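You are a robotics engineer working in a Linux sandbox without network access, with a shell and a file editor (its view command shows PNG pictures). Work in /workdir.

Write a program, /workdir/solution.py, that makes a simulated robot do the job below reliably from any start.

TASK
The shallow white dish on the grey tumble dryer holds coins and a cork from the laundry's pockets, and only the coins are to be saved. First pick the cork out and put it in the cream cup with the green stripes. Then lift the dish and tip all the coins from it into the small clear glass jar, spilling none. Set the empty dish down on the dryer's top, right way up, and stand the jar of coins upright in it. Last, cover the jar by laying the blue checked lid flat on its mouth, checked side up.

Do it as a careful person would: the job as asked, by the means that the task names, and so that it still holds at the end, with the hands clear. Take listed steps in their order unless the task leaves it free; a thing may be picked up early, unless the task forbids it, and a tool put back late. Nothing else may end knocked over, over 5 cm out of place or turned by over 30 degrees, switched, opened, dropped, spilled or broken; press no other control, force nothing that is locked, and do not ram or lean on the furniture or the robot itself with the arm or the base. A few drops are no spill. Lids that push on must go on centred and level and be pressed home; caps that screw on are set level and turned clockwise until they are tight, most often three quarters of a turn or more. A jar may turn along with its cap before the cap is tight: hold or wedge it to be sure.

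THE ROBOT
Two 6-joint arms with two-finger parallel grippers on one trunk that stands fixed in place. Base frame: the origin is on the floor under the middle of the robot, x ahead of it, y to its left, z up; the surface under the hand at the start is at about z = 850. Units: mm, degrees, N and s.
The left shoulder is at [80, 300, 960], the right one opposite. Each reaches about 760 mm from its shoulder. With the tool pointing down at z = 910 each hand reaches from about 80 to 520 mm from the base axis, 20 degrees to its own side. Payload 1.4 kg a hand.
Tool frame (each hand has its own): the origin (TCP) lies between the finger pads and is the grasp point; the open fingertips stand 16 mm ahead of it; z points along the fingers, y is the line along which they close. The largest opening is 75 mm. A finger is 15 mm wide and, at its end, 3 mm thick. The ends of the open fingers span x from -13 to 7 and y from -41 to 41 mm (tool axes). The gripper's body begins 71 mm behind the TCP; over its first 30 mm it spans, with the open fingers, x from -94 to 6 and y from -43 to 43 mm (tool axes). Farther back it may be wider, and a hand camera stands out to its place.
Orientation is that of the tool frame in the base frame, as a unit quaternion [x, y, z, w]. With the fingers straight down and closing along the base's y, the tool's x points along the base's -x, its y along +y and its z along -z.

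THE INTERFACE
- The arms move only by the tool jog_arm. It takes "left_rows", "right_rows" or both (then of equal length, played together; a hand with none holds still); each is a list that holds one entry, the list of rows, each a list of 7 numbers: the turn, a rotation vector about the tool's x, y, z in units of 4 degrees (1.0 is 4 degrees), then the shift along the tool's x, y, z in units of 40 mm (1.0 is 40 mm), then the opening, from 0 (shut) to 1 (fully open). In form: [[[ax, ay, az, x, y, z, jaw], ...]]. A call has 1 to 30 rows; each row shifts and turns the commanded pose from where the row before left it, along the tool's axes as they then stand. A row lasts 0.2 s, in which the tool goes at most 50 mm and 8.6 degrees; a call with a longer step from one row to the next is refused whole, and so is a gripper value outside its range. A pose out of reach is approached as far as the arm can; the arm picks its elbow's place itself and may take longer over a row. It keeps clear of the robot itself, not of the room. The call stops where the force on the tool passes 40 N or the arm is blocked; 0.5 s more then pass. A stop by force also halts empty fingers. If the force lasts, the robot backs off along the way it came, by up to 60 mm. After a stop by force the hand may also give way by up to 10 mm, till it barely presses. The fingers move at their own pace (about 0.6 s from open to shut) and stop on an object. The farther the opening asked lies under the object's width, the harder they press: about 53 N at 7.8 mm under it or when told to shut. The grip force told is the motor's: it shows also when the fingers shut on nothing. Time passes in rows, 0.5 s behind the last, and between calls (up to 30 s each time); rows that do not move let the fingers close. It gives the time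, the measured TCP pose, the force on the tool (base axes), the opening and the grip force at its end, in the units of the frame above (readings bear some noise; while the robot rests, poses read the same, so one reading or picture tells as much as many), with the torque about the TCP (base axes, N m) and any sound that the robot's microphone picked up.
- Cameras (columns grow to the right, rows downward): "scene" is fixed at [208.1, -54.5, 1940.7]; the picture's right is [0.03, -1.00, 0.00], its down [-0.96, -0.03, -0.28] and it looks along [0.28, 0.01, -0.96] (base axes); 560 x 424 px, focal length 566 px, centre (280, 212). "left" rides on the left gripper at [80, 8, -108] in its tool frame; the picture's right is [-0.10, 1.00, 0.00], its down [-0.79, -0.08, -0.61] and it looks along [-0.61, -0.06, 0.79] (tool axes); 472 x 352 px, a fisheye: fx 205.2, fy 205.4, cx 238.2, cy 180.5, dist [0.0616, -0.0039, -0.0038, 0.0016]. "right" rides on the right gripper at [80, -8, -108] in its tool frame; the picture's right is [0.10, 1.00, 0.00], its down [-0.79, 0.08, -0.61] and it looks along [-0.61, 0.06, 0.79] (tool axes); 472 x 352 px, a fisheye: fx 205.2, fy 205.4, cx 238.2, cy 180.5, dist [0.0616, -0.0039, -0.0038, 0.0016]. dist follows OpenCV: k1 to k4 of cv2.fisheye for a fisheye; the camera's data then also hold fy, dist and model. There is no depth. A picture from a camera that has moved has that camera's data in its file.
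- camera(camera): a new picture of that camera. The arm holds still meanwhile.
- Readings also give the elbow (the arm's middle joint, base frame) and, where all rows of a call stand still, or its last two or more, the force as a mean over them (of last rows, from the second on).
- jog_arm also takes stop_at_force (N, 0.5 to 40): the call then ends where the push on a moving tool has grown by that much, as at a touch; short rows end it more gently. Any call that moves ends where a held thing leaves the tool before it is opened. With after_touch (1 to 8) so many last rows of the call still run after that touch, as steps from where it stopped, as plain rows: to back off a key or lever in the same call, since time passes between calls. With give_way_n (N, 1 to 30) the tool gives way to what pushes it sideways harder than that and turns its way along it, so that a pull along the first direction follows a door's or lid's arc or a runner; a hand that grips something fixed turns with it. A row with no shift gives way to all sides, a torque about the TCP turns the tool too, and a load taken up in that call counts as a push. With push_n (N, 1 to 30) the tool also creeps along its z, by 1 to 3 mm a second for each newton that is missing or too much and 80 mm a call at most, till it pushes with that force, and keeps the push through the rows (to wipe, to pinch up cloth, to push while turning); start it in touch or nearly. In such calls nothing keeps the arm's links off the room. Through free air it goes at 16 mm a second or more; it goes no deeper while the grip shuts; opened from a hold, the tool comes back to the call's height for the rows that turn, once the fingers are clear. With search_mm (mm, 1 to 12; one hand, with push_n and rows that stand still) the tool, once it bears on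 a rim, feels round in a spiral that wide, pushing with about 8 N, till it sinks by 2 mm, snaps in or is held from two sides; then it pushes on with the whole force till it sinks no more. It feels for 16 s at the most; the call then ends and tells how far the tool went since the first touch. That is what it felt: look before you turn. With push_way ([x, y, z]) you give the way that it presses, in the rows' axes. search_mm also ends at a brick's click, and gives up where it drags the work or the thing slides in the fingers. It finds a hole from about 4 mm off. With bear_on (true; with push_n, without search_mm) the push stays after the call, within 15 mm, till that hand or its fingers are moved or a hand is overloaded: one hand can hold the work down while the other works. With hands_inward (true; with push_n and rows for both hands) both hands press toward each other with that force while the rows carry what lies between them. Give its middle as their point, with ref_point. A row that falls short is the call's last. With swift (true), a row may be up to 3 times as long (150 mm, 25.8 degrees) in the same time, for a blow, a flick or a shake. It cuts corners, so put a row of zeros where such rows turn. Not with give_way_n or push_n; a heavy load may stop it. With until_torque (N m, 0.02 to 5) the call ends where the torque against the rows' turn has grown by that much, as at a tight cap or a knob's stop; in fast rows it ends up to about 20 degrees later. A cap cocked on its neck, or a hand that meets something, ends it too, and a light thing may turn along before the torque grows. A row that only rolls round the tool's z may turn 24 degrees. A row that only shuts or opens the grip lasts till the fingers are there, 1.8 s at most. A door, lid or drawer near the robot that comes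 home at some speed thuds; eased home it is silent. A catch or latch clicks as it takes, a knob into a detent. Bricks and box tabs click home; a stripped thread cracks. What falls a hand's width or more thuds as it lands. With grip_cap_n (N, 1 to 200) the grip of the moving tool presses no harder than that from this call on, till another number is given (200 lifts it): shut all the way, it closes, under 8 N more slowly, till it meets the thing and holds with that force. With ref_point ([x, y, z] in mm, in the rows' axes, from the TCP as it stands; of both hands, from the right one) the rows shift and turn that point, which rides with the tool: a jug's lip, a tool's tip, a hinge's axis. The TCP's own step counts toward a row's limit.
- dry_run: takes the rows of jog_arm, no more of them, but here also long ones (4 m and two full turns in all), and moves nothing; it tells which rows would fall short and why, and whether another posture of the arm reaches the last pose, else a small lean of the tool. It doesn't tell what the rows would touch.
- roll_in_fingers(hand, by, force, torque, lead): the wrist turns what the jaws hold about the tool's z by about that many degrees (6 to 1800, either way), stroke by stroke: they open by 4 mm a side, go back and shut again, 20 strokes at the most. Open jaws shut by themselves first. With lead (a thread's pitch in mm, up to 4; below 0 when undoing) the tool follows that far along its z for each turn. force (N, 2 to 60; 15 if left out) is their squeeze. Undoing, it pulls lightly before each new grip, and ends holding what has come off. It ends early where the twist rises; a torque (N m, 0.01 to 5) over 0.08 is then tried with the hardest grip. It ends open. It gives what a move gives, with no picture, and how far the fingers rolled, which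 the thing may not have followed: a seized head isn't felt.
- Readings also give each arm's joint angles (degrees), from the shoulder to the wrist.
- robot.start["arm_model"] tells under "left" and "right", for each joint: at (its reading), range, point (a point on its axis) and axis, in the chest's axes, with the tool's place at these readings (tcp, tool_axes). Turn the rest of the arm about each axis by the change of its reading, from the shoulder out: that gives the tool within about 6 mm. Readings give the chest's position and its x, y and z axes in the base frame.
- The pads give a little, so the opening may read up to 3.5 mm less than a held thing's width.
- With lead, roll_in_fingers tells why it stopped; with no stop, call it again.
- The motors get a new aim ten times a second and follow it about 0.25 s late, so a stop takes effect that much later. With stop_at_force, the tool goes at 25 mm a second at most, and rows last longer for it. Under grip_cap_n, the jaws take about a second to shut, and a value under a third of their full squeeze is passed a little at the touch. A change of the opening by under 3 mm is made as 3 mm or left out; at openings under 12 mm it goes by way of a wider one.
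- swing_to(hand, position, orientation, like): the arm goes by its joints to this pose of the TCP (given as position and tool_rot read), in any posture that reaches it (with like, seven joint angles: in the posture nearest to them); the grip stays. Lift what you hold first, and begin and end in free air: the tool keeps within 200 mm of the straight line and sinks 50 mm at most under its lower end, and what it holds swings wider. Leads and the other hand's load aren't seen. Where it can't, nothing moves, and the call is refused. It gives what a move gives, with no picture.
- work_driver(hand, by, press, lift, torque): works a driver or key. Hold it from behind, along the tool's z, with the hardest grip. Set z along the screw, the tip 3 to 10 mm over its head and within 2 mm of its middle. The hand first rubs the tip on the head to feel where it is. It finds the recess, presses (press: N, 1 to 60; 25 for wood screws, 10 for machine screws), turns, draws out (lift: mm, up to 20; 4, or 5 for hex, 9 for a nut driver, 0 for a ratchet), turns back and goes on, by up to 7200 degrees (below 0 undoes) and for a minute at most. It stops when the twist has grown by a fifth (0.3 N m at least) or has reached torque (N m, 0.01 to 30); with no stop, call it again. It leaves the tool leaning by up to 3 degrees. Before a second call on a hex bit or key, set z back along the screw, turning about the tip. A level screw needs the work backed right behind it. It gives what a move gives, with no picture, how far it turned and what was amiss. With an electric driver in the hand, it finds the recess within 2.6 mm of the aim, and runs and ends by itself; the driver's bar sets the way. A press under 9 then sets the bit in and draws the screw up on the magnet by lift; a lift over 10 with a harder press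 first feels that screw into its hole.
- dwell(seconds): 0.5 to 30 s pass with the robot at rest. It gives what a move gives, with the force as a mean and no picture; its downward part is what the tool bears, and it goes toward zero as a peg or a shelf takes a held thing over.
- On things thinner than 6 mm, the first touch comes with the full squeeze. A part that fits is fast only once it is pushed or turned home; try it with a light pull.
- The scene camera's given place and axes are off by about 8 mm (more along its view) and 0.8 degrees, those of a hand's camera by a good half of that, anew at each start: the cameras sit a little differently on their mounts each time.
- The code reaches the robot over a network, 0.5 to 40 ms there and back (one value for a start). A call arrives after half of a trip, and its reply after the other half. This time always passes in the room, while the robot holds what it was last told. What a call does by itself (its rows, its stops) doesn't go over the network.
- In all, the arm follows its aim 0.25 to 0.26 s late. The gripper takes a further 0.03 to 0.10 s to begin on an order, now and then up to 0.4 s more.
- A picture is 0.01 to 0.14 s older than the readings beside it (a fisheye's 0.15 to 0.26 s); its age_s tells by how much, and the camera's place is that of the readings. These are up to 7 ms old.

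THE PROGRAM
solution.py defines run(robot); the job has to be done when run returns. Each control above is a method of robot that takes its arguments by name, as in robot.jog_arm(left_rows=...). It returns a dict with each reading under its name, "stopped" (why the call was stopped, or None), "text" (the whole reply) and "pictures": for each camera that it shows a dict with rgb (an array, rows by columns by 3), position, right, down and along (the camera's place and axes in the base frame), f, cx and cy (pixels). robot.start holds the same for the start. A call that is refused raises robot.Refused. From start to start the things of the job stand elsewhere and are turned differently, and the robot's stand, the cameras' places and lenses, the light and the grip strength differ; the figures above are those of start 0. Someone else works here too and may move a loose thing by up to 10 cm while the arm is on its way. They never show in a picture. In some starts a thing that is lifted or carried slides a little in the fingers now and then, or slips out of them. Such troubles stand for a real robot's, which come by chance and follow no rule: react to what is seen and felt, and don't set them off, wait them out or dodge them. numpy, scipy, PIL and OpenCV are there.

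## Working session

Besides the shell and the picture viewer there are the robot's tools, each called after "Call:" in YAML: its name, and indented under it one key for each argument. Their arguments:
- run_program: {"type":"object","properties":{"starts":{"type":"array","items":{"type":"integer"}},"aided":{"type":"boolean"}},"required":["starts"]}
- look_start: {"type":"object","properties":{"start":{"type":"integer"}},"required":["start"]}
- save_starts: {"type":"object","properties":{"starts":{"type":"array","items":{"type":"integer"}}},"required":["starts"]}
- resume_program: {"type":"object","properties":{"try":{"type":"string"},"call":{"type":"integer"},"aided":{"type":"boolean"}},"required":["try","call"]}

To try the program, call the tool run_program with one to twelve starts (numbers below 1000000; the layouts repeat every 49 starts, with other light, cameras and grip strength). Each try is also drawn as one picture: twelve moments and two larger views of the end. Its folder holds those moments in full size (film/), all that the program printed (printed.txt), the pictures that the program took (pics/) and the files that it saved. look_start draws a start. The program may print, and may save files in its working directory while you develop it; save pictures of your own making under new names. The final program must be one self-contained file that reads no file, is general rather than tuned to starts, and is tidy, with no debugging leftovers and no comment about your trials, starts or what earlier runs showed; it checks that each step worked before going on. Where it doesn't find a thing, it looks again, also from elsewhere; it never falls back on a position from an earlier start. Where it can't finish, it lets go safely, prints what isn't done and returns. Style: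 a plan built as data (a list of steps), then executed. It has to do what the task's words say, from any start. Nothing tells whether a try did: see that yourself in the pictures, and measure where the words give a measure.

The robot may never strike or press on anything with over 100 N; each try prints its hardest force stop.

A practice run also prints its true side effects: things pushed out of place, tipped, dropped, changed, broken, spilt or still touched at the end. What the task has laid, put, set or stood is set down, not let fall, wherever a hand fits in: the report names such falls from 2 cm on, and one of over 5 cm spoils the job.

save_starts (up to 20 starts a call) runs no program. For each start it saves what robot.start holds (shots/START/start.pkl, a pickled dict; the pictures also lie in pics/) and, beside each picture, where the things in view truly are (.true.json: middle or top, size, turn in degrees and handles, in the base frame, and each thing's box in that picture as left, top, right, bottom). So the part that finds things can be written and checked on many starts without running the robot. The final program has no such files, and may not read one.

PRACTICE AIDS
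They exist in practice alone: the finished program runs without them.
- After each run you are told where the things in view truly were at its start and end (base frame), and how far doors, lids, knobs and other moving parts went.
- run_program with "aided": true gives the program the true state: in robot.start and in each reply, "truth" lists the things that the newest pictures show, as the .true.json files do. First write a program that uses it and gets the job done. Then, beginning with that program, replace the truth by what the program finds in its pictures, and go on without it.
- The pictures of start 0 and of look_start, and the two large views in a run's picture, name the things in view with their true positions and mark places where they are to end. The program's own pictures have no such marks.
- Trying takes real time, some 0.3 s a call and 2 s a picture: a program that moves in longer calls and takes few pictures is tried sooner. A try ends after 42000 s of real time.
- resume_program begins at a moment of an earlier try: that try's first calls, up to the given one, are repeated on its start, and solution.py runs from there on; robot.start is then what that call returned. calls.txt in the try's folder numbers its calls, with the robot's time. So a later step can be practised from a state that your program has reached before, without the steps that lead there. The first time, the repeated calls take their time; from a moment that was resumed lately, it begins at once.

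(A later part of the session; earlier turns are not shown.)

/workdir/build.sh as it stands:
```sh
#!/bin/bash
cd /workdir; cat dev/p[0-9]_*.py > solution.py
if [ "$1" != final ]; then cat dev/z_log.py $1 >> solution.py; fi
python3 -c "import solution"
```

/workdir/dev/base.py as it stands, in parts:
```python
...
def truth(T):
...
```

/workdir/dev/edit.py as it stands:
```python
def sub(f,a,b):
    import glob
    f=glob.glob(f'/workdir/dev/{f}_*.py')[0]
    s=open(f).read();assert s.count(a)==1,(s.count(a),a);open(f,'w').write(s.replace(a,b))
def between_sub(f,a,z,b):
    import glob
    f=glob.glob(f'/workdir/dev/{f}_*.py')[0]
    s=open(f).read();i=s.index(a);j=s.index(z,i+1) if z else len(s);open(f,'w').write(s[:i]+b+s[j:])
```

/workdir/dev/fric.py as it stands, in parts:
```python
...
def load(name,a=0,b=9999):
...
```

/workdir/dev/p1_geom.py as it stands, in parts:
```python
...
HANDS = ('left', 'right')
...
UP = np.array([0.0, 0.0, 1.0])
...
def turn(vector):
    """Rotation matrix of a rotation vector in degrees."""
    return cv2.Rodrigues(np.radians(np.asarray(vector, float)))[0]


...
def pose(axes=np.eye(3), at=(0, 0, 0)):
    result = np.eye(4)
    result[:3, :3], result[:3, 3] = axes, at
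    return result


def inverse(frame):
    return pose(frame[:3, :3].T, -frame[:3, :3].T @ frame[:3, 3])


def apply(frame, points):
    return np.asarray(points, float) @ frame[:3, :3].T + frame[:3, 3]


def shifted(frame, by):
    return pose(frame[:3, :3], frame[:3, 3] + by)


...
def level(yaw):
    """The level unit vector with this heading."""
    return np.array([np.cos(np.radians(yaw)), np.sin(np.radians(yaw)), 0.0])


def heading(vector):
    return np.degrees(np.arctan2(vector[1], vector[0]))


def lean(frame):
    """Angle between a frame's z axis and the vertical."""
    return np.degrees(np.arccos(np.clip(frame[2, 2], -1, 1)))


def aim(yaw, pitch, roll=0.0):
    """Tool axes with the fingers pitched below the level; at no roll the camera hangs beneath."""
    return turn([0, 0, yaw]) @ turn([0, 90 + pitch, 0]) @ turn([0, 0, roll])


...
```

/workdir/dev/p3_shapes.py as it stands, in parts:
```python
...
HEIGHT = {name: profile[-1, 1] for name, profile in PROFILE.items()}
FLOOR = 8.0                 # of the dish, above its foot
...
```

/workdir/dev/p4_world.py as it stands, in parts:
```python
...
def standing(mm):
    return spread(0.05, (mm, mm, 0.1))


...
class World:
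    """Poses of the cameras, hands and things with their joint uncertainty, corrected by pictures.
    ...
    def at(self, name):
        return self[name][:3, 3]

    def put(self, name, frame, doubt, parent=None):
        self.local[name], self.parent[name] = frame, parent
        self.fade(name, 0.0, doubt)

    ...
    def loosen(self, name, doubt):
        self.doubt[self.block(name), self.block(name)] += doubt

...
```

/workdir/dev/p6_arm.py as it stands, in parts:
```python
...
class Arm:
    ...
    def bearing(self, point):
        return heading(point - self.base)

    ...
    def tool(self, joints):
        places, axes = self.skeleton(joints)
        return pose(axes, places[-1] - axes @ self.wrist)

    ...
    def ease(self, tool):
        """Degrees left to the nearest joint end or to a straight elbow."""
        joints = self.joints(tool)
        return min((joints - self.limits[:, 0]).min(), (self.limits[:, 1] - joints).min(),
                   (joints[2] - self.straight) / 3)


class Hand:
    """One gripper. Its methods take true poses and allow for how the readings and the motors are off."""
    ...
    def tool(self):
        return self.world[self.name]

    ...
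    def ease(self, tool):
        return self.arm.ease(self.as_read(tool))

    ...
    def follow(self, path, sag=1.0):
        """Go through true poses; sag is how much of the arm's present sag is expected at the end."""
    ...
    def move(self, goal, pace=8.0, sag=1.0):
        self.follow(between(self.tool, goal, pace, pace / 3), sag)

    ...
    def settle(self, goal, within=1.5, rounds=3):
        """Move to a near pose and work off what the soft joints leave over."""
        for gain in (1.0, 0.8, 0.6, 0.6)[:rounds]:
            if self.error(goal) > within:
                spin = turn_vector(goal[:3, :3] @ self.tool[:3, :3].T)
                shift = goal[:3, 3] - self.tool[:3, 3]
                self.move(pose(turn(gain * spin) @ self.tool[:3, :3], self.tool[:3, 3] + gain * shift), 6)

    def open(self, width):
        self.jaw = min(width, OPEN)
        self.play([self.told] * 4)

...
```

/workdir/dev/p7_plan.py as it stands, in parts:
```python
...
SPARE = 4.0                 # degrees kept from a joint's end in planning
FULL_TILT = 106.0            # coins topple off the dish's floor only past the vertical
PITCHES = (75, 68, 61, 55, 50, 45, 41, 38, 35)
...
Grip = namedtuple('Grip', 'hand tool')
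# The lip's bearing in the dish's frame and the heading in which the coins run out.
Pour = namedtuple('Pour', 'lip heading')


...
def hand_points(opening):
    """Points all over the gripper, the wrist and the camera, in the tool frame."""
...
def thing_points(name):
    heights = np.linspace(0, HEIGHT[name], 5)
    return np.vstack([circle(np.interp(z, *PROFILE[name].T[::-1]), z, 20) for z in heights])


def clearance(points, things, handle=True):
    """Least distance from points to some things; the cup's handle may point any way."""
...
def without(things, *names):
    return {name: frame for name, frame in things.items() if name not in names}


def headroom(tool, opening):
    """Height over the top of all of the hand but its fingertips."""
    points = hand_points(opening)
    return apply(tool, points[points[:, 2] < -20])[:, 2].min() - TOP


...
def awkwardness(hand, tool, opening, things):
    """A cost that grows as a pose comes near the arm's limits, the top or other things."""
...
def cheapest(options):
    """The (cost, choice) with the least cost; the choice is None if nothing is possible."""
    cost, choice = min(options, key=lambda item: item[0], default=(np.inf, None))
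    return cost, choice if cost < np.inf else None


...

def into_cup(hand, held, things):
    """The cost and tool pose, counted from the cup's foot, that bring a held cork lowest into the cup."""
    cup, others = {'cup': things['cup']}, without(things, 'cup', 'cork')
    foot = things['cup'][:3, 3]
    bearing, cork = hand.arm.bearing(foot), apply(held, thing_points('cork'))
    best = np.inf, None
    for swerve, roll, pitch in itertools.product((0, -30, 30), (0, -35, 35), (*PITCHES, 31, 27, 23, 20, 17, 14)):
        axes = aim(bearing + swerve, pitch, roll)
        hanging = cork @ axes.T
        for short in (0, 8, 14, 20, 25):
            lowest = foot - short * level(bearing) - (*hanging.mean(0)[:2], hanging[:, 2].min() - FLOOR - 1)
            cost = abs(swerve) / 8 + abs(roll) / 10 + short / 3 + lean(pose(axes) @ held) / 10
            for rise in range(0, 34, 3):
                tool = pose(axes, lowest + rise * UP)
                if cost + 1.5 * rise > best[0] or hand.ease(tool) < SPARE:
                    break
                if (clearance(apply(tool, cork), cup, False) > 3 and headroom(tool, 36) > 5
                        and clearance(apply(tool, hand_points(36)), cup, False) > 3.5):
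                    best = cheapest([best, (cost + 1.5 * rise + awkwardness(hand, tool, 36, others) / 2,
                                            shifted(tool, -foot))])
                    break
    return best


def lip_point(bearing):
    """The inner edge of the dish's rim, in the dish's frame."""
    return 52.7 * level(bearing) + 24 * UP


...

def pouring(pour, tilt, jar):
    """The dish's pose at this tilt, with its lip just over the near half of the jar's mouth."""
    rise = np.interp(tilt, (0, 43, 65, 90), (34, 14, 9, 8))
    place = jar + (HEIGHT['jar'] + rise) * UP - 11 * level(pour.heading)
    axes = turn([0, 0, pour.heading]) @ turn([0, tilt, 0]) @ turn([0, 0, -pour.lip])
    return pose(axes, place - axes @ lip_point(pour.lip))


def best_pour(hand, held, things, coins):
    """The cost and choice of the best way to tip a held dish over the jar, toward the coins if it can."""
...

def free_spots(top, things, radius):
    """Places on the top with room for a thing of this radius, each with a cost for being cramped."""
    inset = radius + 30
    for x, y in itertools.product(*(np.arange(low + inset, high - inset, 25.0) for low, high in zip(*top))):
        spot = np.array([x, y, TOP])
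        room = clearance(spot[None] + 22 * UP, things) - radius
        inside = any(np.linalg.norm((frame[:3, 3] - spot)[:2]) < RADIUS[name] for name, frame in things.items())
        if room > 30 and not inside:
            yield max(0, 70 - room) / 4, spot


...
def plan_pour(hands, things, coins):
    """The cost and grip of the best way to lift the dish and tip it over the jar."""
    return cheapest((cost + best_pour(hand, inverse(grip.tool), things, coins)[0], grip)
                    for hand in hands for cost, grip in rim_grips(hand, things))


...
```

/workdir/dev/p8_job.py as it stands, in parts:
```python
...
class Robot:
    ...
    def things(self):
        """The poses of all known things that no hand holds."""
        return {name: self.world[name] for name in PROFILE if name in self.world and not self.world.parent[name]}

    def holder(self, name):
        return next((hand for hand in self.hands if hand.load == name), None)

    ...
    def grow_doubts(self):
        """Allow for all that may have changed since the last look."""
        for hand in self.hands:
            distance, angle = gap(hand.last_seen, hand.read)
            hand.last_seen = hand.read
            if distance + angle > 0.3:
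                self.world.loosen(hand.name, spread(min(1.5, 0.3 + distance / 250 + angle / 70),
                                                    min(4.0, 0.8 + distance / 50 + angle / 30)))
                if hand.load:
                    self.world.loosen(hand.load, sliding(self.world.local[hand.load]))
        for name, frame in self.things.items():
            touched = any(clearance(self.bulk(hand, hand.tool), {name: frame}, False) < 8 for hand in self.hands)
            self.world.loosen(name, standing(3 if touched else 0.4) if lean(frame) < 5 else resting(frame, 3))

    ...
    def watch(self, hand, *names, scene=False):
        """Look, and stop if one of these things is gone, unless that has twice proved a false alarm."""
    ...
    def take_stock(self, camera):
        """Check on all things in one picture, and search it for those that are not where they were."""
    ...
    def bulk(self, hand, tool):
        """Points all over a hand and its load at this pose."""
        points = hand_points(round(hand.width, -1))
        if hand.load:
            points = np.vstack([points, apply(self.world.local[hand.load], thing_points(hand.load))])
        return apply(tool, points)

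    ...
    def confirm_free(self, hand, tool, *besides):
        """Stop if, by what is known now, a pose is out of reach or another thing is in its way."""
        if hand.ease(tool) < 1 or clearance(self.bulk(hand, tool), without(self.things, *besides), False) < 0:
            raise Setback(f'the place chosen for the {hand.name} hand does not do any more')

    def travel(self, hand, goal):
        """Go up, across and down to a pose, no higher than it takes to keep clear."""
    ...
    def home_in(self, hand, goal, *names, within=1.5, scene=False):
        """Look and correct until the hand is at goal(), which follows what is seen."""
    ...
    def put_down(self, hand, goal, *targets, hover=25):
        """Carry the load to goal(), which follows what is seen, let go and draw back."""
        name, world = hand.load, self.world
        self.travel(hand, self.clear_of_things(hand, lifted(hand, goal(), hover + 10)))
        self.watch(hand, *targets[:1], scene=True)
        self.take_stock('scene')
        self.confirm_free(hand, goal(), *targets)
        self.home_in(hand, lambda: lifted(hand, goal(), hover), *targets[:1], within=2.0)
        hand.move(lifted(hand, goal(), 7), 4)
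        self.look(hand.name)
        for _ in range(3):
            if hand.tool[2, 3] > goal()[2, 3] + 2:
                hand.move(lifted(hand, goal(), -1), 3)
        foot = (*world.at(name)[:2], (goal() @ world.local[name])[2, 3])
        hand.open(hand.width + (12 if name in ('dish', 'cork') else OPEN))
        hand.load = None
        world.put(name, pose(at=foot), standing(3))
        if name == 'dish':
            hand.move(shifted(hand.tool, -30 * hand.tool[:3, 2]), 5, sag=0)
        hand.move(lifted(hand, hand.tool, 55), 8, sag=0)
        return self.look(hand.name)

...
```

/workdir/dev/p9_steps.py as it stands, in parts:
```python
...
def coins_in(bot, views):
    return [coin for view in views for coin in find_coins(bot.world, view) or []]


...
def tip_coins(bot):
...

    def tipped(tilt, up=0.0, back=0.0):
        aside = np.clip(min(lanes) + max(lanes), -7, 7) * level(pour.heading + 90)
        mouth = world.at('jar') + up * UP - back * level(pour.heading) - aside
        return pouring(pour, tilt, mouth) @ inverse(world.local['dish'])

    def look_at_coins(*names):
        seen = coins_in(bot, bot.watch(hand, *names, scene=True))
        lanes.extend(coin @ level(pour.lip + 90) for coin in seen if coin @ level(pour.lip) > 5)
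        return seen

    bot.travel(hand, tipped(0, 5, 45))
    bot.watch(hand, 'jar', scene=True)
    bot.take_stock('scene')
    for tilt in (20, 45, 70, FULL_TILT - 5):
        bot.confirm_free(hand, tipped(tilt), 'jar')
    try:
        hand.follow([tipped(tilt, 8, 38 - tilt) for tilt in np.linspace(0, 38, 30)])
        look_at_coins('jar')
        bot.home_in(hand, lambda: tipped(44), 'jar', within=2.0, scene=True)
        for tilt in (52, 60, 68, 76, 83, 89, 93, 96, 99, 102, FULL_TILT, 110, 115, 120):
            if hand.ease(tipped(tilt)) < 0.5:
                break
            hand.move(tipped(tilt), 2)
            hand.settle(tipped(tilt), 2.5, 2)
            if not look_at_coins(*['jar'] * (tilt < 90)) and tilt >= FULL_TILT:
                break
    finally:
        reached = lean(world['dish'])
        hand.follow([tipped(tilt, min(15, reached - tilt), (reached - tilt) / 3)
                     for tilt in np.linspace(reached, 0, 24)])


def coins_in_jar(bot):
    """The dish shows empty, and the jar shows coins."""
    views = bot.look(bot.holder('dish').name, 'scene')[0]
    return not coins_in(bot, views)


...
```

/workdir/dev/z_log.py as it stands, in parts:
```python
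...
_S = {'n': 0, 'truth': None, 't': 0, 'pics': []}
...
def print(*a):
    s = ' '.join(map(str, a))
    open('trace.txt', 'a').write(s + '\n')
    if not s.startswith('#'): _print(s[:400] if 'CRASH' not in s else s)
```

View /tmp/m.png

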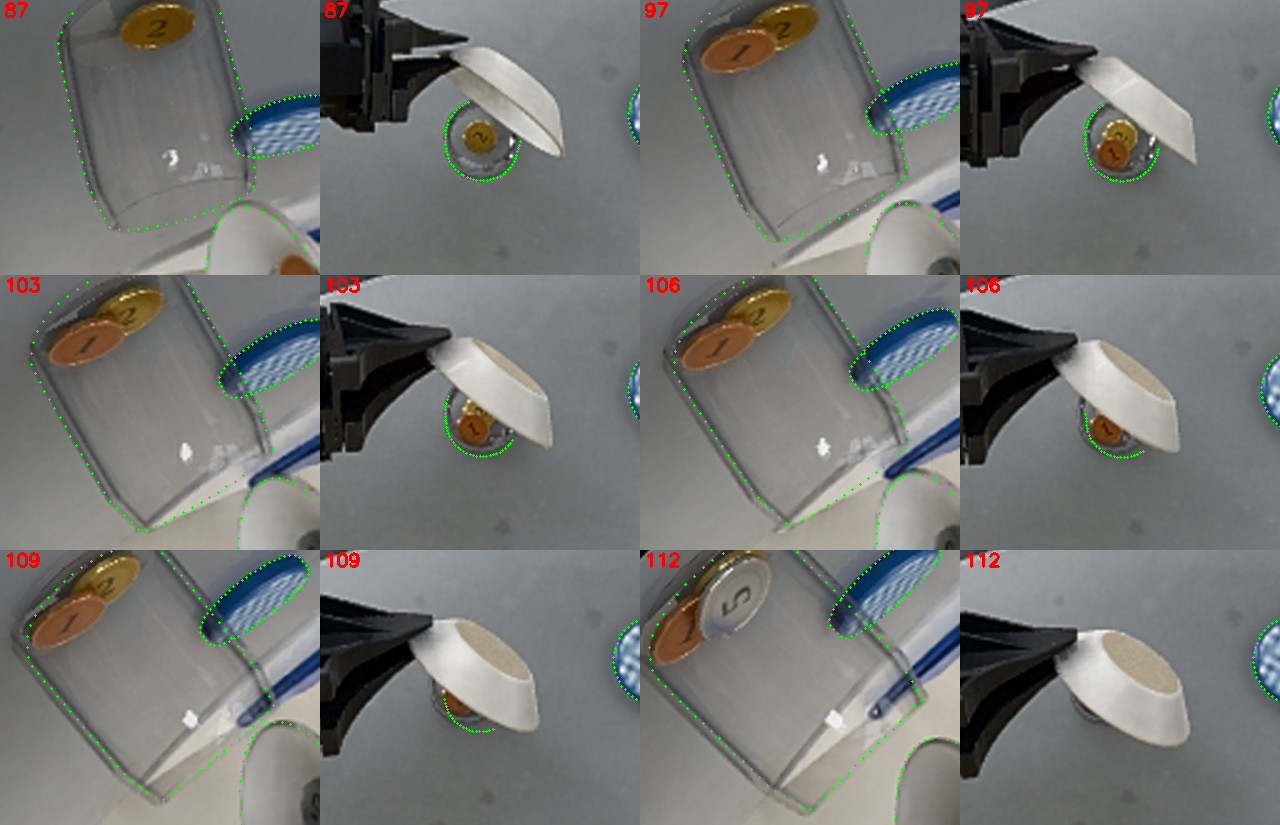

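```bash
cd /workdir && cat dev/edit.py && cat > /tmp/e.py <<'E'
exec(open('/workdir/dev/edit.py').read())
sub('p8',"""            touched = any(clearance(self.bulk(hand, hand.tool), {name: frame}, False) < 8 for hand in self.hands)
""","""            touched = any(clearance(apply(hand.tool, hand_points(round(hand.width, -1))), {name: frame}, False) < 8
                          for hand in self.hands)
""")
sub('p8',"""        world.put(name, pose(at=foot), standing(3))
""","""        world.put(name, pose(at=foot), standing(3))
        for target in targets:
            world.loosen(target, standing(2))
""")
E
python3 /tmp/e.py; cat > /tmp/body.py <<'E'
def body(bot):
    world=bot.world;hand=bot.holder('dish')
    d=world['dish'];head=heading(d[:3,2]);lip=heading(d[:3,:3].T@-UP)
    print('pour',lip,head)
    def tipped(tilt,spin): return pouring(Pour(lip+spin,head),tilt,world.at('jar'))@inverse(world.local['dish'])
    for tilt,spin in ((106,0),(106,4),(106,8),(106,12),(106,16),(106,8),(106,0),(106,-4),(106,-8),(106,-12),(106,-16)):
        g=tipped(tilt,spin)
        hand.move(g,2);hand.settle(g,2.5,2)
        c=coins_in(bot,bot.watch(hand,scene=True))
        print(tilt,spin,round(hand.ease(g)),round(headroom(g,10)),len(c),[t['centre'] for t in _S['truth'] if t['name']=='coin'])
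        if not c: break
E
python3 dev/resume.py 009 103 /tmp/body.py
```

```text
def sub(f,a,b):
    import glob
    f=glob.glob(f'/workdir/dev/{f}_*.py')[0]
    s=open(f).read();assert s.count(a)==1,(s.count(a),a);open(f,'w').write(s.replace(a,b))
def between_sub(f,a,z,b):
    import glob
    f=glob.glob(f'/workdir/dev/{f}_*.py')[0]
    s=open(f).read();i=s.index(a);j=s.index(z,i+1) if z else len(s);open(f,'w').write(s[:i]+b+s[j:])
```

Call:
resume_program:
  try: "009_start4"
  call: 103
  aided: true

```text
start 4: the program ran to its end; ended at 161 s after 33 calls; force stops 0; side effects: dish of keys tipped; dish of keys is still touched; picture: runs/010_start4/film.png
truly, at the start (base frame, mm): cork middle [529.0, -152.0, 878.0], turned -90.0 degrees; rinsed cider cup middle [655.0, -72.0, 879.0], turned 17.0 degrees; trinket dish middle [517.0, -170.0, 862.0], turned -90.0 degrees; yoghurt jar middle [478.0, -25.0, 884.0], turned 180.0 degrees; coin middle [511.0, -184.0, 863.0], turned -170.0 degrees; coin middle [533.0, -186.0, 861.0], turned -51.0 degrees; tumble dryer top top [635.0, 0.0, 850.0], turned -90.0 degrees; spare jam lid middle [502.0, 118.0, 855.0], turned 35.0 degrees; tumble dryer start button middle [344.0, -255.0, 760.0], slid to -0.0 (shut 0.0, open 2.0); washing machine start button middle [354.0, 395.0, 760.0], slid to -0.0 (shut 0.0, open 2.0); tumble dryer water tank middle [418.0, 188.0, 768.0], slid to 0.0 (shut 0.0, open 200.0); tumble dryer power button middle [344.0, -150.0, 760.0], slid to -0.0 (shut 0.0, open 2.0); washing machine power button middle [354.0, 500.0, 760.0], slid to -0.0 (shut 0.0, open 2.0); tumble dryer program dial middle [336.0, 5.0, 776.0], turned to 0.0 degrees (shut 0.0, open 315.0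); washing machine program dial middle [346.0, 655.0, 776.0], turned to 0.0 degrees (shut 0.0, open 315.0); guest towel middle [620.0, 650.0, 861.0], its own corners [[404.0, 776.0, 853.0], [405.0, 768.0, 859.0], [402.0, 763.0, 864.0], [420.0, 770.0, 870.0]], 26% lying open
truly, at the end (base frame, mm): cork middle [645.0, -75.0, 874.0], turned -128.0 degrees; rinsed cider cup middle [655.0, -72.0, 879.0], turned 17.0 degrees; trinket dish middle [471.0, -16.0, 981.0], turned 145.0 degrees; yoghurt jar middle [478.0, -25.0, 884.0], turned -180.0 degrees; coin middle [472.0, -23.0, 855.0], turned 128.0 degrees; coin middle [475.0, -4.0, 959.0], turned 46.0 degrees; coin middle [483.0, -33.0, 857.0], turned 97.0 degrees; tumble dryer top top [635.0, 0.0, 850.0], turned -90.0 degrees; spare jam lid middle [502.0, 118.0, 855.0], turned 35.0 degrees; tumble dryer program dial middle [336.0, 5.0, 776.0], turned to 0.0 degrees (shut 0.0, open 315.0); washing machine power button middle [354.0, 500.0, 760.0], slid to -0.0 (shut 0.0, open 2.0); tumble dryer power button middle [344.0, -150.0, 760.0], slid to -0.0 (shut 0.0, open 2.0); washing machine start button middle [354.0, 395.0, 760.0], slid to -0.0 (shut 0.0, open 2.0); washing machine program dial middle [346.0, 655.0, 776.0], turned to 0.0 degrees (shut 0.0, open 315.0); tumble dryer water tank middle [418.0, 188.0, 768.0], slid to 0.0 (shut 0.0, open 200.0); guest towel middle [620.0, 650.0, 861.0], its own corners [[404.0, 776.0, 853.0], [405.0, 768.0, 859.0], [402.0, 763.0, 864.0], [420.0, 770.0, 870.0]], 26% lying open
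truly, parts that move: tumble dryer start button slides from 0 (shut) to 2 (open) mm: -0 at the start, -0 to -0 on the way, -0 at the end; washing machine start button slides from 0 (shut) to 2 (open) mm: -0 at the start, -0 to -0 on the way, -0 at the end; tumble dryer water tank slides from 0 (shut) to 200 (open) mm: 0 at the start, 0 to 0 on the way, 0 at the end; tumble dryer power button slides from 0 (shut) to 2 (open) mm: -0 at the start, -0 to -0 on the way, -0 at the end; washing machine power button slides from 0 (shut) to 2 (open) mm: -0 at the start, -0 to -0 on the way, -0 at the end; tumble dryer program dial turns from 0 (shut) to 315 (open) degrees: 0 at the start, 0 to 0 on the way, 0 at the end; washing machine program dial turns from 0 (shut) to 315 (open) degrees: 0 at the start, 0 to 0 on the way, 0 at the end
pour -65.13276123057473 -56.22440231427635
106 0 26 68 2 [[472.0, -23.0, 855.0], [472.0, -5.0, 952.0], [483.0, -33.0, 857.0]]
106 4 25 79 2 [[472.0, -23.0, 855.0], [471.0, -6.0, 955.0], [483.0, -33.0, 857.0]]
106 8 24 89 2 [[472.0, -23.0, 855.0], [470.0, -8.0, 957.0], [483.0, -33.0, 857.0]]
106 12 23 101 2 [[472.0, -23.0, 855.0], [466.0, -8.0, 956.0], [483.0, -33.0, 857.0]]
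106 16 23 113 2 [[472.0, -23.0, 855.0], [464.0, -12.0, 954.0], [483.0, -33.0, 857.0]]
106 8 23 89 2 [[472.0, -23.0, 855.0], [467.0, -8.0, 953.0], [483.0, -33.0, 857.0]]
106 0 24 67 1 [[472.0, -23.0, 855.0], [467.0, -8.0, 955.0], [483.0, -33.0, 857.0]]
106 -4 25 55 2 [[472.0, -23.0, 855.0], [472.0, -6.0, 956.0], [483.0, -33.0, 857.0]]
106 -8 26 43 2 [[472.0, -23.0, 855.0], [475.0, -4.0, 955.0], [483.0, -33.0, 857.0]]
106 -12 24 36 2 [[472.0, -23.0, 855.0], [474.0, -5.0, 957.0], [483.0, -33.0, 857.0]]
106 -16 13 26 2 [[472.0, -23.0, 855.0], [475.0, -4.0, 959.0], [483.0, -33.0, 857.0]]
```

```bash
cd /workdir && cat > dev/t_pour.py <<'E'
exec(open('/workdir/dev/base.py').read())
class Rb: pass
def setup(s):
    r=Rb();r.start=pickle.load(open(f'shots/{s}/start.pkl','rb'));TT=json.load(open(f'shots/{s}/pics/000_scene.true.json'))['things']
    th={n:pose(at=c) for n,c in truth(TT).items()};W=World();H=[Hand(h,r,W) for h in HANDS]
    c=np.array([x for x in TT if 'top' in x][0]['top'][:2]);top=np.array([c-(275,290),c+(275,290)])
    return H,th,top
if __name__=='__main__':
  for s in range(30):
    H,th,top=setup(s);th=without(th,'cork');o=f'{s}'
    co=np.array([5,-15,0])
    for FULL_TILT in (106,135):
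        c,g=plan_pour(H,th,co)
        if not g: o+=' | NONE';continue
        p=best_pour(g.hand,inverse(g.tool),th,co)[1]
        for t in range(100,170,2):
            T=pouring(p,t,th['jar'][:3,3])@g.tool
            if g.hand.ease(T)<1 or headroom(T,10)<5 or clearance(apply(T,hand_points(10)),without(th,'dish'))<3: break
        o+=f' | {g.hand.name[0]} {c:.0f} lip {p.lip-heading(g.tool[:3,2]):.0f} ({p.lip:.0f}) max {t}'
    print(o)
E
python3 dev/t_pour.py
```

```text
0 | r 7 lip -60 (-55) max 122 | NONE
1 | r 7 lip -75 (-63) max 126 | NONE
2 | r 7 lip -75 (-68) max 132 | r 15 lip -60 (-53) max 144
3 | l 8 lip -60 (-95) max 122 | NONE
4 | r 8 lip -75 (-59) max 116 | NONE
5 | r 7 lip -75 (-63) max 126 | NONE
6 | l 9 lip -60 (-85) max 122 | NONE
7 | l 8 lip -60 (-99) max 124 | NONE
8 | r 8 lip -75 (-60) max 116 | NONE
9 | r 7 lip -75 (-63) max 120 | NONE
10 | r 8 lip -75 (-59) max 114 | NONE
11 | r 8 lip -75 (-57) max 116 | NONE
12 | r 10 lip -60 (-37) max 118 | NONE
13 | r 8 lip -60 (-49) max 122 | NONE
14 | r 8 lip -60 (-49) max 126 | NONE
15 | r 7 lip -60 (-51) max 124 | NONE
16 | r 7 lip -75 (-63) max 120 | NONE
17 | r 7 lip -60 (-50) max 128 | NONE
18 | r 8 lip -75 (-60) max 118 | NONE
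19 | r 8 lip -60 (-49) max 124 | NONE
20 | r 8 lip -60 (-46) max 130 | NONE
21 | r 8 lip -60 (-49) max 122 | NONE
22 | r 8 lip -60 (-46) max 128 | NONE
23 | l 7 lip -60 (-70) max 118 | NONE
24 | r 7 lip -60 (-51) max 122 | NONE
25 | r 7 lip -60 (-52) max 124 | NONE
26 | r 12 lip -75 (-43) max 120 | NONE
27 | l 7 lip -60 (-93) max 128 | NONE
28 | r 7 lip -60 (-52) max 126 | NONE
29 | r 7 lip -60 (-57) max 128 | NONE
```

```bash
cd /workdir && cat > /tmp/t.py <<'E'
__name__='x'
exec(open('/workdir/dev/t_pour.py').read())
for s in range(30):
    H,th,top=setup(s)
    print(s,{n:np.int32(f[:2,3]).tolist() for n,f in th.items() if n!='cork'},'cup dist',[int(np.linalg.norm((th['cup'][:3,3]-h.arm.base)[:2])) for h in H],'cork',[int(np.linalg.norm((th['cork'][:3,3]-h.arm.base)[:2])) for h in H])
a=H[0].arm;print(a.__dict__)
for pitch in (75,60,50,45,40,35,30,25,20,15,10,5,0):
    o=[]
    for z in (880,900,920):
        r=next(r for r in range(900,300,-2) if a.ease(pose(aim(0,pitch),a.base+(r,0,z)))>4);o.append(r)
        r=next(r for r in range(900,300,-2) if a.ease(pose(aim(0,pitch),a.base+(r,0,z)))>1);o.append(r)
    print(pitch,o,round(headroom(pose(aim(0,pitch),(0,0,900)),36)))
E
python3 /tmp/t.py
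```

```text
0 {'cup': [781, -110], 'dish': [550, -254], 'jar': [436, -111], 'lid': [429, 75]} cup dist [830, 746] cork [734, 506]
1 {'cup': [800, 79], 'dish': [680, -170], 'jar': [610, 66], 'lid': [718, 240]} cup dist [772, 831] cork [776, 649]
2 {'cup': [773, 2], 'dish': [738, -220], 'jar': [627, 1], 'lid': [708, 202]} cup dist [772, 774] cork [853, 696]
3 {'cup': [779, 112], 'dish': [592, -70], 'jar': [412, 107], 'lid': [610, 264]} cup dist [743, 829] cork [647, 597]
4 {'cup': [643, -75], 'dish': [517, -170], 'jar': [478, -25], 'lid': [502, 118]} cup dist [693, 625] cork [651, 491]
5 {'cup': [772, -11], 'dish': [691, -170], 'jar': [618, 53], 'lid': [686, 231]} cup dist [777, 768] cork [785, 659]
6 {'cup': [580, 31], 'dish': [477, -120], 'jar': [419, 81], 'lid': [576, 242]} cup dist [585, 616] cork [587, 472]
7 {'cup': [742, -4], 'dish': [571, -120], 'jar': [438, 74], 'lid': [491, 264]} cup dist [747, 743] cork [659, 559]
8 {'cup': [713, -39], 'dish': [550, -165], 'jar': [485, -31], 'lid': [607, 137]} cup dist [736, 703] cork [672, 524]
9 {'cup': [772, 0], 'dish': [667, -170], 'jar': [594, -9], 'lid': [615, 246]} cup dist [772, 772] cork [766, 636]
10 {'cup': [718, 107], 'dish': [550, -161], 'jar': [446, -38], 'lid': [424, 100]} cup dist [685, 774] cork [669, 525]
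11 {'cup': [546, 52], 'dish': [472, -170], 'jar': [412, 40], 'lid': [473, 203]} cup dist [545, 600] cork [619, 449]
12 {'cup': [761, 282], 'dish': [500, 110], 'jar': [354, 207], 'lid': [438, 377]} cup dist [701, 911] cork [483, 622]
13 {'cup': [723, -101], 'dish': [459, -220], 'jar': [436, -106], 'lid': [503, 124]} cup dist [775, 692] cork [648, 422]
14 {'cup': [692, -22], 'dish': [453, -220], 'jar': [434, -11], 'lid': [527, 184]} cup dist [710, 690] cork [644, 416]
15 {'cup': [638, -80], 'dish': [583, -220], 'jar': [447, -36], 'lid': [474, 78]} cup dist [692, 618] cork [733, 543]
16 {'cup': [719, -13], 'dish': [650, -170], 'jar': [585, 12], 'lid': [747, 149]} cup dist [729, 718] cork [752, 619]
17 {'cup': [620, 75], 'dish': [515, -220], 'jar': [485, -15], 'lid': [449, 207]} cup dist [603, 674] cork [685, 477]
18 {'cup': [708, -73], 'dish': [554, -170], 'jar': [527, -56], 'lid': [507, 198]} cup dist [747, 686] cork [678, 527]
19 {'cup': [600, -46], 'dish': [475, -220], 'jar': [452, -80], 'lid': [572, 65]} cup dist [641, 597] cork [658, 437]
20 {'cup': [650, 0], 'dish': [585, -170], 'jar': [442, 83], 'lid': [449, 173]} cup dist [662, 662] cork [701, 556]
21 {'cup': [744, -61], 'dish': [482, -220], 'jar': [418, -73], 'lid': [496, 159]} cup dist [774, 724] cork [663, 444]
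22 {'cup': [735, -54], 'dish': [593, -170], 'jar': [463, 53], 'lid': [457, 208]} cup dist [762, 718] cork [708, 564]
23 {'cup': [793, 113], 'dish': [693, -70], 'jar': [612, 130], 'lid': [632, 274]} cup dist [756, 841] cork [734, 690]
24 {'cup': [816, -150], 'dish': [593, -220], 'jar': [426, -87], 'lid': [524, 164]} cup dist [880, 770] cork [740, 553]
25 {'cup': [754, 58], 'dish': [631, -220], 'jar': [448, -46], 'lid': [581, 105]} cup dist [735, 781] cork [769, 591]
26 {'cup': [818, -123], 'dish': [676, -170], 'jar': [558, -60], 'lid': [625, 155]} cup dist [868, 778] cork [773, 645]
27 {'cup': [808, 130], 'dish': [627, -70], 'jar': [571, 144], 'lid': [614, 265]} cup dist [767, 863] cork [677, 629]
28 {'cup': [755, -94], 'dish': [665, -220], 'jar': [492, -44], 'lid': [692, 84]} cup dist [799, 725] cork [795, 624]
29 {'cup': [820, -154], 'dish': [558, -270], 'jar': [510, -16], 'lid': [393, 20]} cup dist [885, 774] cork [751, 512]
{'limits': array([[-148.,  173.],
       [ -88.,  118.],
       [   2.,  175.],
       [ -88.,   88.],
       [   2.,  178.],
       [-118.,  118.]]), 'base': array([ 59.9, 299.9,   0. ]), 'shoulder_z': np.float64(960.1), 'shoulder_out': np.float64(20.000000000000007), 'upper': np.float64(263.99115515486506), 'fore': np.float64(252.15338585868724), 'neck': np.float64(74.084555047843), 'wrist': array([-4.39798911e+01, -2.50512105e-03, -1.66232838e+02]), 'straight': np.float64(13.780106706435518)}
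75 [526, 528, 518, 520, 510, 512] 74
60 [592, 594, 586, 588, 578, 580] 70
50 [636, 638, 630, 632, 624, 626] 66
45 [656, 660, 652, 654, 646, 648] 61
40 [676, 680, 672, 674, 666, 670] 47
35 [696, 698, 692, 694, 686, 688] 34
30 [712, 716, 708, 712, 704, 708] 21
25 [728, 730, 726, 728, 722, 724] 7
20 [742, 744, 740, 742, 736, 738] -5
15 [752, 756, 752, 754, 748, 752] -18
10 [762, 764, 760, 764, 760, 762] -29
5 [768, 770, 768, 770, 768, 770] -41
0 [772, 774, 772, 776, 772, 776] -51
```

```bash
cd /workdir && cat > /tmp/t.py <<'E'
__name__='x'
exec(open('/workdir/dev/t_pour.py').read())
for s in (4,10,12,23,26,2):
    H,th,top=setup(s);th=without(th,'cork');co=np.array([5,-15,0])
    c,g=plan_pour(H,th,co);p0=best_pour(g.hand,inverse(g.tool),th,co)[1];held=inverse(g.tool);jar=th['jar'][:3,3]
    ahead=heading(held[2,:3]);print(s,'chosen lip',p0.lip-ahead,'swerve',p0.heading-g.hand.arm.bearing(jar)-(p0.lip-ahead))
    for lip in (-105,-90,-75,-60,-45,-30,-15,0,30,60):
        o=f'{lip:5d} '
        for sw in range(-90,91,15):
            p=Pour(ahead+lip,g.hand.arm.bearing(jar)+sw+lip);ok=[];why=''
            for t in range(0,170,5):
                T=pouring(p,t,jar)@g.tool
                w='e' if g.hand.ease(T)<3 else 'h' if headroom(T,10)<8 else 'c' if clearance(apply(T,hand_points(10)),without(th,'dish'))<4 else ''
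                if not w: ok.append(t)
                elif ok: why=w;break
            o+=f'{ok[0]:3d}-{ok[-1]:3d}{why:1s}' if ok else '    .   '
        print(o)
E
python3 /tmp/t.py
```

```text
4 chosen lip -75.0 swerve -15.0
 -105  50- 75h 30- 75h 10- 75h  0- 75h  0- 75h  0- 75h  0- 75h  0- 75h  0- 75e    .       .       .       .   
  -90  45-100e 30-100e 10-100e  0-100e  0-100e  0-100e  0- 95e  0- 95e  0- 70e    .       .       .       .   
  -75  45-115e 30-115e 15-115e  0-115e  0-115e  0-110e  0-105e  0- 80e  0- 50e    .       .       .       .   
  -60  45-125e 35-125e 15-125e  0-125e  0-125e  0-110e  0- 80e  0- 60e  0- 35e    .       .       .       .   
  -45  50-130e 40-135e 15-130e  0-125e  0- 95e  0- 70e  0- 55e  0- 45e    .       .       .       .       .   
  -30  60-135e 50-135e 10-110e  0- 65e  0- 55e  0- 50e  0- 45e  0- 40e    .       .       .       .       .   
  -15  90-130e    .     0- 10e  0- 40e  0- 40e  0- 45e  0- 40e  0- 40e    .       .       .       .       .   
    0     .       .     0- 10e  0- 30e  0- 35e  0- 40e  0- 40e  0- 40e    .       .       .       .       .   
   30     .       .     0- 10e  0- 25e  0- 35e  0- 40e  0- 50e  0- 55e    .       .       .   135-135e135-135e
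   60     .       .     0- 15e  0- 30e  0- 45e  0- 60e  0- 85e  0- 10e    .       .       .       .       .   
10 chosen lip -75.0 swerve -15.0
 -105  40- 75e 20- 75h  0- 75h  0- 75h  0- 75h  0- 75h  0- 75h  0- 75h  0- 75e    .       .       .       .   
  -90  40- 95e 20-100e  5-100e  0-100e  0- 95e  0- 95e  0- 95e  0- 90e  0- 65e    .       .       .       .   
  -75  40-110e 25-115e  5-115e  0-115e  0-110e  0-110e  0-100e  0- 80e  0- 45e    .       .       .       .   
  -60  40-125e 25-125e  0-125e  0-125e  0-120e  0-110e  0- 80e  0- 60e  0- 25e    .       .       .       .   
  -45  40-130e 30-130e  0-130e  0-120e  0-100e  0- 75e  0- 60e  0- 50e    .       .       .       .       .   
  -30  50-135e 35-135e  0-115e  0- 75e  0- 60e  0- 55e  0- 50e  0- 45e    .       .       .       .       .   
  -15  70-125e    .     0- 40e  0- 45e  0- 45e  0- 45e  0- 45e  0- 40e    .       .       .       .       .   
    0     .       .     0- 20e  0- 35e  0- 40e  0- 40e  0- 45e  0- 45e    .       .       .       .       .   
   30     .       .     0- 15e  0- 30e  0- 35e  0- 45e  0- 50e  0- 60e    .       .       .       .       .   
   60     .       .     0- 15e  0- 30e  0- 45e  0- 60e  0- 85e  0- 10e    .       .       .       .       .   
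12 chosen lip -60.0 swerve -15.0
 -105  70- 75h 50- 75h 35- 75h 15- 75h  0- 75h  0- 75h  0- 75h  0- 75h  0- 75h    .       .       .       .   
  -90  65-100h 50-100h 35-100h 15-100h  0-100h  0-100h  0-100h  0-100e  0- 75e    .       .       .       .   
  -75  65-120e 50-120e 40-120e 20-120e  0-120e  0-120e  0-110e  0- 75e  0- 50e    .       .       .       .   
  -60  65-130e 55-130e 45-130e 20-130e  0-130e  0-110e  0- 65e  0- 50e  0- 35e    .       .       .       .   
  -45  70-135e 65-140e 60-140e 35-135e  0- 60e  0- 50e  0- 45e  0- 40e    .       .       .       .       .   
  -30  85-140e 95-140e    .     0-  5e  0- 35e  0- 40e  0- 40e  0- 35e    .       .       .       .       .   
  -15     .       .       .     0- 10e  0- 30e  0- 35e  0- 35e  0- 35e    .       .       .       .       .   
    0     .       .       .     0- 10e  0- 25e  0- 30e  0- 35e  0- 35e    .       .       .       .       .   
   30     .       .       .     0- 15e  0- 25e  0- 35e  0- 40e  0- 45e    .       .       .   135-135e135-140e
   60     .       .     0-  0e  0- 20e  0- 35e  0- 50e  0- 75e  0- 15e    .       .       .       .       .   
23 chosen lip -60.0 swerve -15.0
 -105  65- 70c 50- 75h 30- 75h 15- 75h  0- 75h  0- 75h  0- 75h  0- 75h  0- 75h    .       .       .       .   
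  -90  65- 95c 50-100h 30-100h 15-100h  0-100h  0-100h  0-100h  0-100e  0- 75e    .       .       .       .   
  -75  60-120e 50-120e 35-120e 15-120e  0-120e  0-120e  0-110e  0- 75e  0- 50e    .       .       .       .   
  -60  60-130e 55-130e 40-130e 15-130e  0-130e  0-110e  0- 65e  0- 50e  0- 40e    .       .       .       .   
  -45  65-135e 60-140e 55-135e  0-130e  0- 65e  0- 55e  0- 45e  0- 40e    .       .       .       .       .   
  -30  80-140e 90-140e    .     0- 15e  0- 35e  0- 40e  0- 40e  0- 35e    .       .       .       .       .   
  -15     .       .       .     0- 15e  0- 30e  0- 35e  0- 35e  0- 35e    .       .       .       .       .   
    0     .       .       .     0- 15e  0- 25e  0- 30e  0- 35e  0- 35e    .       .       .       .       .   
   30     .       .       .     0- 15e  0- 25e  0- 35e  0- 40e  0- 50e    .       .       .   135-135e135-135e
   60     .       .     0-  5e  0- 20e  0- 35e  0- 50e  0- 75e  0- 15e    .       .       .       .       .   
26 chosen lip -75.0 swerve -15.0
 -105  60- 75h 40- 75h 25- 75h  5- 75h  0- 75h  0- 75h  0- 75h  0- 75h  0- 75h    .       .       .       .   
  -90  60-100e 40-100h 25-100h  5-100h  0-100h  0-100h  0-100e  0- 95e  0- 75e    .       .       .       .   
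  -75  55-120e 45-120e 30-120e  5-120e  0-120e  0-115e  0-110e  0- 80e  0- 50e    .       .       .       .   
  -60  55-130e 45-130e 35-130e  0-130e  0-125e  0-110e  0- 70e  0- 55e  0- 40e    .       .       .       .   
  -45  60-135e 55-135e 40-135e  0-130e  0- 80e  0- 60e  0- 50e  0- 45e    .       .       .       .       .   
  -30  75-140e 80-135e    .     0- 35e  0- 45e  0- 45e  0- 40e  0- 40e    .       .       .       .       .   
  -15 130-130e    .       .     0- 25e  0- 35e  0- 35e  0- 40e  0- 35e    .       .       .       .       .   
    0     .       .       .     0- 20e  0- 30e  0- 35e  0- 35e  0- 35e    .       .       .       .       .   
   30     .       .     0-  0e  0- 20e  0- 30e  0- 35e  0- 45e  0- 50e    .       .       .   135-135e135-135e
   60     .       .     0-  5e  0- 25e  0- 40e  0- 55e  0- 80e  0- 15e    .       .       .       .       .   
2 chosen lip -75.0 swerve 0.0
 -105     .    65- 75h 50- 75h 30- 75h 15- 75h  0- 75h  0- 75h  0- 75h  0- 75h    .       .       .       .   
  -90  80-100h 65-100h 50-100h 35-100h 15-100h  0-100h  0-100h  0-100h  0- 60e    .       .       .       .   
  -75  75-125e 65-125e 55-125e 40-125e 15-125e  0-125e  0-125h  0- 55e  0- 35e    .       .       .       .   
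  -60  75-135e 70-135e 60-135e 55-140e  0-140e  0- 60e  0- 45e  0- 40e  0- 30e    .       .       .       .   
  -45  80-140e 80-145e 85-145e120-135e  0- 15e  0- 30e  0- 35e  0- 30e  5- 25e    .       .       .       .   
  -30 100-150e120-145e    .       .     0- 15e  0- 25e  0- 30e  0- 30e    .       .       .       .       .   
  -15     .       .       .       .     0- 15e  0- 25e  0- 25e  0- 25e    .       .       .       .       .   
    0     .       .       .       .     0- 15e  0- 20e  0- 25e  0- 25e    .       .       .       .       .   
   30     .       .       .     0-  5e  0- 15e  0- 25e  0- 30e  0- 35e    .       .       .   135-140e135-140e
   60     .       .       .     0-  5e  0- 20e  0- 35e  0- 55e  0- 15e130-130e    .       .       .       .   
```

```bash
cd /workdir && cat > /tmp/e.py <<'E'
exec(open('/workdir/dev/edit.py').read())
sub('p7',"FULL_TILT = 106.0            # coins topple off the dish's floor only past the vertical","FULL_TILT = 122.0           # a coin may catch at the foot of the dish's wall until well past the vertical")
sub('p7',"""# The lip's bearing in the dish's frame and the heading in which the coins run out.
Pour = namedtuple('Pour', 'lip heading')
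""","""# The lip's bearing in the dish's frame, the heading in which the coins run out,
# and how far that heading swings round the jar while the dish goes from level to vertical.
Pour = namedtuple('Pour', 'lip heading swing')
""")
between_sub('p7','def pouring','def free_spots','''def pouring(pour, tilt, jar, offset=(0, 0, 0)):
    """The dish's pose at this tilt, with its lip just over the near half of the jar's mouth.

    The offset counts along the way in which the coins run out, to the left of it, and up.
    """
    rise = np.interp(tilt, (0, 43, 65, 90), (34, 14, 10, 9))
    way = turn([0, 0, pour.heading + pour.swing * min(tilt, 90) / 90])
    place = jar + way @ np.add((-10, 0, HEIGHT['jar'] + rise), offset)
    axes = way @ turn([0, tilt, 0]) @ turn([0, 0, -pour.lip])
    return pose(axes, place - axes @ lip_point(pour.lip))


def best_pour(hand, held, things, coins):
    """The cost and choice of the best way to tip a held dish over the jar, toward the coins if it can."""
    jar, others = things['jar'][:3, 3], without(things, 'jar', 'dish')
    ahead, into_tool = heading(held[2, :3]), inverse(held)
    side = np.sign(np.cross(held[2, :3], held[0, :3])[2])
    best = np.inf, None
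    for aside, swing, swerve in itertools.product((52, 60, 45, 68, 37), (15, 0, 30, 45), (15, 30, 0, 45, -15, 60)):
        pour = Pour(ahead + side * aside, hand.arm.bearing(jar) + side * (swerve + aside), side * swing)
        slide = np.linalg.norm(coins - 24 * level(pour.lip))
        cost, worst = abs(swerve) / 15 + swing / 12 + slide / 2, 0.0
        cost += 3 * sum(hand.ease(pouring(pour, FULL_TILT + more, jar) @ into_tool) < SPARE for more in (6, 12))
        for tilt in (FULL_TILT, 0, 70, 95, 45, 20):
            dish = pouring(pour, tilt, jar)
            worst = max(worst, awkwardness(hand, dish @ into_tool, 6, others))
            if cost + worst >= best[0] or clearance(apply(dish, thing_points('dish')), others) < 6:
                break
        else:
            best = cost + worst, pour
    return best


''')
between_sub('p9',"    def tipped(tilt, up=0.0","def coins_in_jar",'''    def tipped(tilt, up=0.0, back=0.0):
        aside = np.clip(min(lanes) + max(lanes), -7, 7)
        return pouring(pour, tilt, world.at('jar'), (-back, -aside, up)) @ inverse(world.local['dish'])

    def look_at_coins(tilt):
        seen = coins_in(bot, bot.watch(hand, *['jar'] * (tilt < 85), scene=True))
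        if tilt < 85:
            lanes.extend(coin @ level(pour.lip + 90) for coin in seen if coin @ level(pour.lip) > 5)
        return seen

    bot.travel(hand, tipped(0, 5, 45))
    bot.watch(hand, 'jar', scene=True)
    bot.take_stock('scene')
    for tilt in (20, 45, 70, 95, FULL_TILT - 5):
        bot.confirm_free(hand, tipped(tilt), 'jar')
    try:
        hand.follow([tipped(tilt, 8, 38 - tilt) for tilt in np.linspace(0, 38, 30)])
        look_at_coins(38)
        bot.home_in(hand, lambda: tipped(44), 'jar', within=2.0, scene=True)
        for tilt in (52, 59, 66, 74, 82, 88, 92, 96, 100, 105, 111, 116, FULL_TILT, 127, 132, 137, 142):
            if hand.ease(tipped(tilt)) < 0.5 or headroom(tipped(tilt), 10) < 4:
                break
            hand.move(tipped(tilt), 2)
            hand.settle(tipped(tilt), 2.5, 2)
            if not look_at_coins(tilt) and tilt >= FULL_TILT:
                break
    finally:
        reached = lean(world['dish'])
        hand.follow([tipped(tilt, min(15, reached - tilt), (reached - tilt) / 3)
                     for tilt in np.linspace(reached, 0, 30)])


''')
between_sub('p7','def into_cup','def lip_point','''def into_cup(hand, held, things):
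    """The cost and tool pose, counted from the cup's foot, that bring a held cork lowest into the cup."""
    cup, others = {'cup': things['cup']}, without(things, 'cup', 'cork')
    foot = things['cup'][:3, 3]
    bearing, cork = hand.arm.bearing(foot), apply(held, thing_points('cork'))
    best = np.inf, None
    for (swerve, roll), pitch in itertools.product(((0, 0), (-30, 0), (30, 0), (0, -40), (0, 40)),
                                                   (*PITCHES, 31, 27, 23, 20, 17, 14, 11, 8)):
        axes = aim(bearing + swerve, pitch, roll)
        middle = axes @ cork.mean(0)
        for short in (0, 8, 14, 20, 24, 27):
            lowest = foot - short * level(bearing) - middle + (FLOOR + 20) * UP
            cost = abs(swerve) / 8 + abs(roll) / 10 + short / 3 + lean(pose(axes) @ held) / 10
            for rise in range(0, 44, 2):
                tool = pose(axes, lowest + rise * UP)
                if cost + 1.5 * rise > best[0] or hand.ease(tool) < SPARE:
                    break
                if (headroom(tool, 36) > 5 and clearance(apply(tool, cork), cup, False) > 2
                        and clearance(apply(tool, hand_points(36)), cup, False) > 3.5):
                    best = cheapest([best, (cost + 1.5 * rise + awkwardness(hand, tool, 36, others) / 2,
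                                            shifted(tool, -foot))])
                    break
    return best


''')
E
python3 /tmp/e.py; sed -i 's/for FULL_TILT in (106,135)/for _ in (0,)/; s/ max {t}/ sw {p.heading-g.hand.arm.bearing(th["jar"][:3,3])-p.lip+heading(g.tool[:3,2]):.0f} {p.swing:.0f} max {t}/' dev/t_pour.py; (time python3 dev/t_pour.py) > /tmp/a.txt 2>&1 & python3 dev/t_plan.py 0 1 2 5 9 23 24 25 26 27 29; wait; cat /tmp/a.txt
```

```text
0 cork r 60 p50>20 r0.0 fall 25/34 off 0 HALT 61 r [501. -24.] r 46 p61>20 r0.0 fall 27/36 off 0 (5.6) | pour r 13 lip -52 (-47) head -85 5.8
1 cork NONE HALT 83 r [451.   1.] l 64 p50>20 r0.0 fall 31/40 off 24 (3.9) | pour r 6 lip -68 (-56) head -49 4.2
2 cork r 90 p35>17 r0.0 fall 32/40 off 27 HALT 94 r [451.   1.] l 64 p50>20 r0.0 fall 31/40 off 24 (5.8) | pour r 7 lip -68 (-61) head -55 6.0
5 cork r 79 p38>20 r0.0 fall 32/40 off 27 HALT 82 r [451.   1.] r 62 p50>20 r0.0 fall 31/40 off 24 (7.0) | pour r 6 lip -68 (-56) head -51 7.3
9 cork r 78 p35>17 r0.0 fall 32/40 off 27 HALT 82 r [451.   1.] l 63 p50>20 r0.0 fall 31/40 off 24 (7.0) | pour r 9 lip -60 (-48) head -61 7.2
23 cork NONE HALT 101 r [476.   1.] l 78 p61>20 r0.6 fall 44/52 off 8 (7.5) | pour l 10 lip -52 (-62) head -99 7.9
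24 cork r 83 p50>20 r0.0 fall 31/40 off 24 HALT 85 r [451.  26.] r 70 p50>20 r0.0 fall 31/40 off 24 (5.5) | pour l 11 lip -45 (-69) head -137 5.8
25 cork r 81 p45>17 r0.0 fall 33/42 off 27 HALT 63 r [426. 101.] l 47 p61>27 r0.0 fall 25/34 off 8 (8.4) | pour r 12 lip -52 (-44) head -64 8.6
26 cork NONE HALT inf  (17.2) | pour r 15 lip -60 (-28) head -64 17.5
27 cork l 85 p35>20 r0.0 fall 32/40 off 27 HALT 77 r [451.   1.] l 61 p50>20 r0.0 fall 31/40 off 24 (5.1) | pour l 8 lip -37 (-70) head -99 5.6
29 cork r 79 p55>17 r0.0 fall 33/42 off 24 HALT 81 r [426. -99.] r 65 p55>17 r0.0 fall 33/42 off 24 (4.7) | pour r 11 lip -45 (-62) head -58 5.0
0 | r 13 lip -52 (-47) sw -60 -0 max 130
1 | r 6 lip -68 (-56) sw -15 -0 max 144
2 | r 7 lip -68 (-61) sw -15 -15 max 138
3 | l 11 lip -37 (-72) sw -60 -30 max 136
4 | r 12 lip -45 (-49) sw -45 -15 max 136
5 | r 6 lip -68 (-56) sw -15 -0 max 144
6 | l 12 lip -37 (-62) sw -60 -15 max 136
7 | l 9 lip -37 (-76) sw -60 -15 max 136
8 | r 12 lip -45 (-30) sw -45 -15 max 136
9 | r 9 lip -60 (-48) sw -30 -15 max 138
10 | r 13 lip -52 (-36) sw -45 -0 max 130
11 | l 10 lip -37 (-86) sw -60 -15 max 136
12 | r 13 lip -52 (-29) sw -30 -15 max 138
13 | r 13 lip -37 (-46) sw -60 -15 max 136
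14 | l 12 lip -37 (-70) sw -45 -30 max 138
15 | l 10 lip -45 (-70) sw -45 -15 max 136
16 | r 8 lip -60 (-48) sw -30 -0 max 136
17 | l 10 lip -45 (-74) sw -45 -15 max 138
18 | r 12 lip -45 (-50) sw -45 -15 max 138
19 | r 13 lip -37 (-46) sw -60 -15 max 136
20 | r 11 lip -52 (-58) sw -45 -15 max 136
21 | r 13 lip -37 (-46) sw -60 -15 max 136
22 | l 10 lip -37 (-78) sw -45 -30 max 138
23 | l 10 lip -52 (-62) sw -30 -15 max 138
24 | l 11 lip -45 (-69) sw -45 -15 max 138
25 | r 12 lip -52 (-44) sw -45 -0 max 130
26 | r 15 lip -60 (-28) sw -30 -0 max 130
27 | l 8 lip -37 (-70) sw -45 -15 max 136
28 | r 11 lip -45 (-57) sw -45 -15 max 136
29 | r 11 lip -45 (-62) sw -45 -15 max 138

real	0m9.837s
user	0m9.621s
sys	0m0.052s
```

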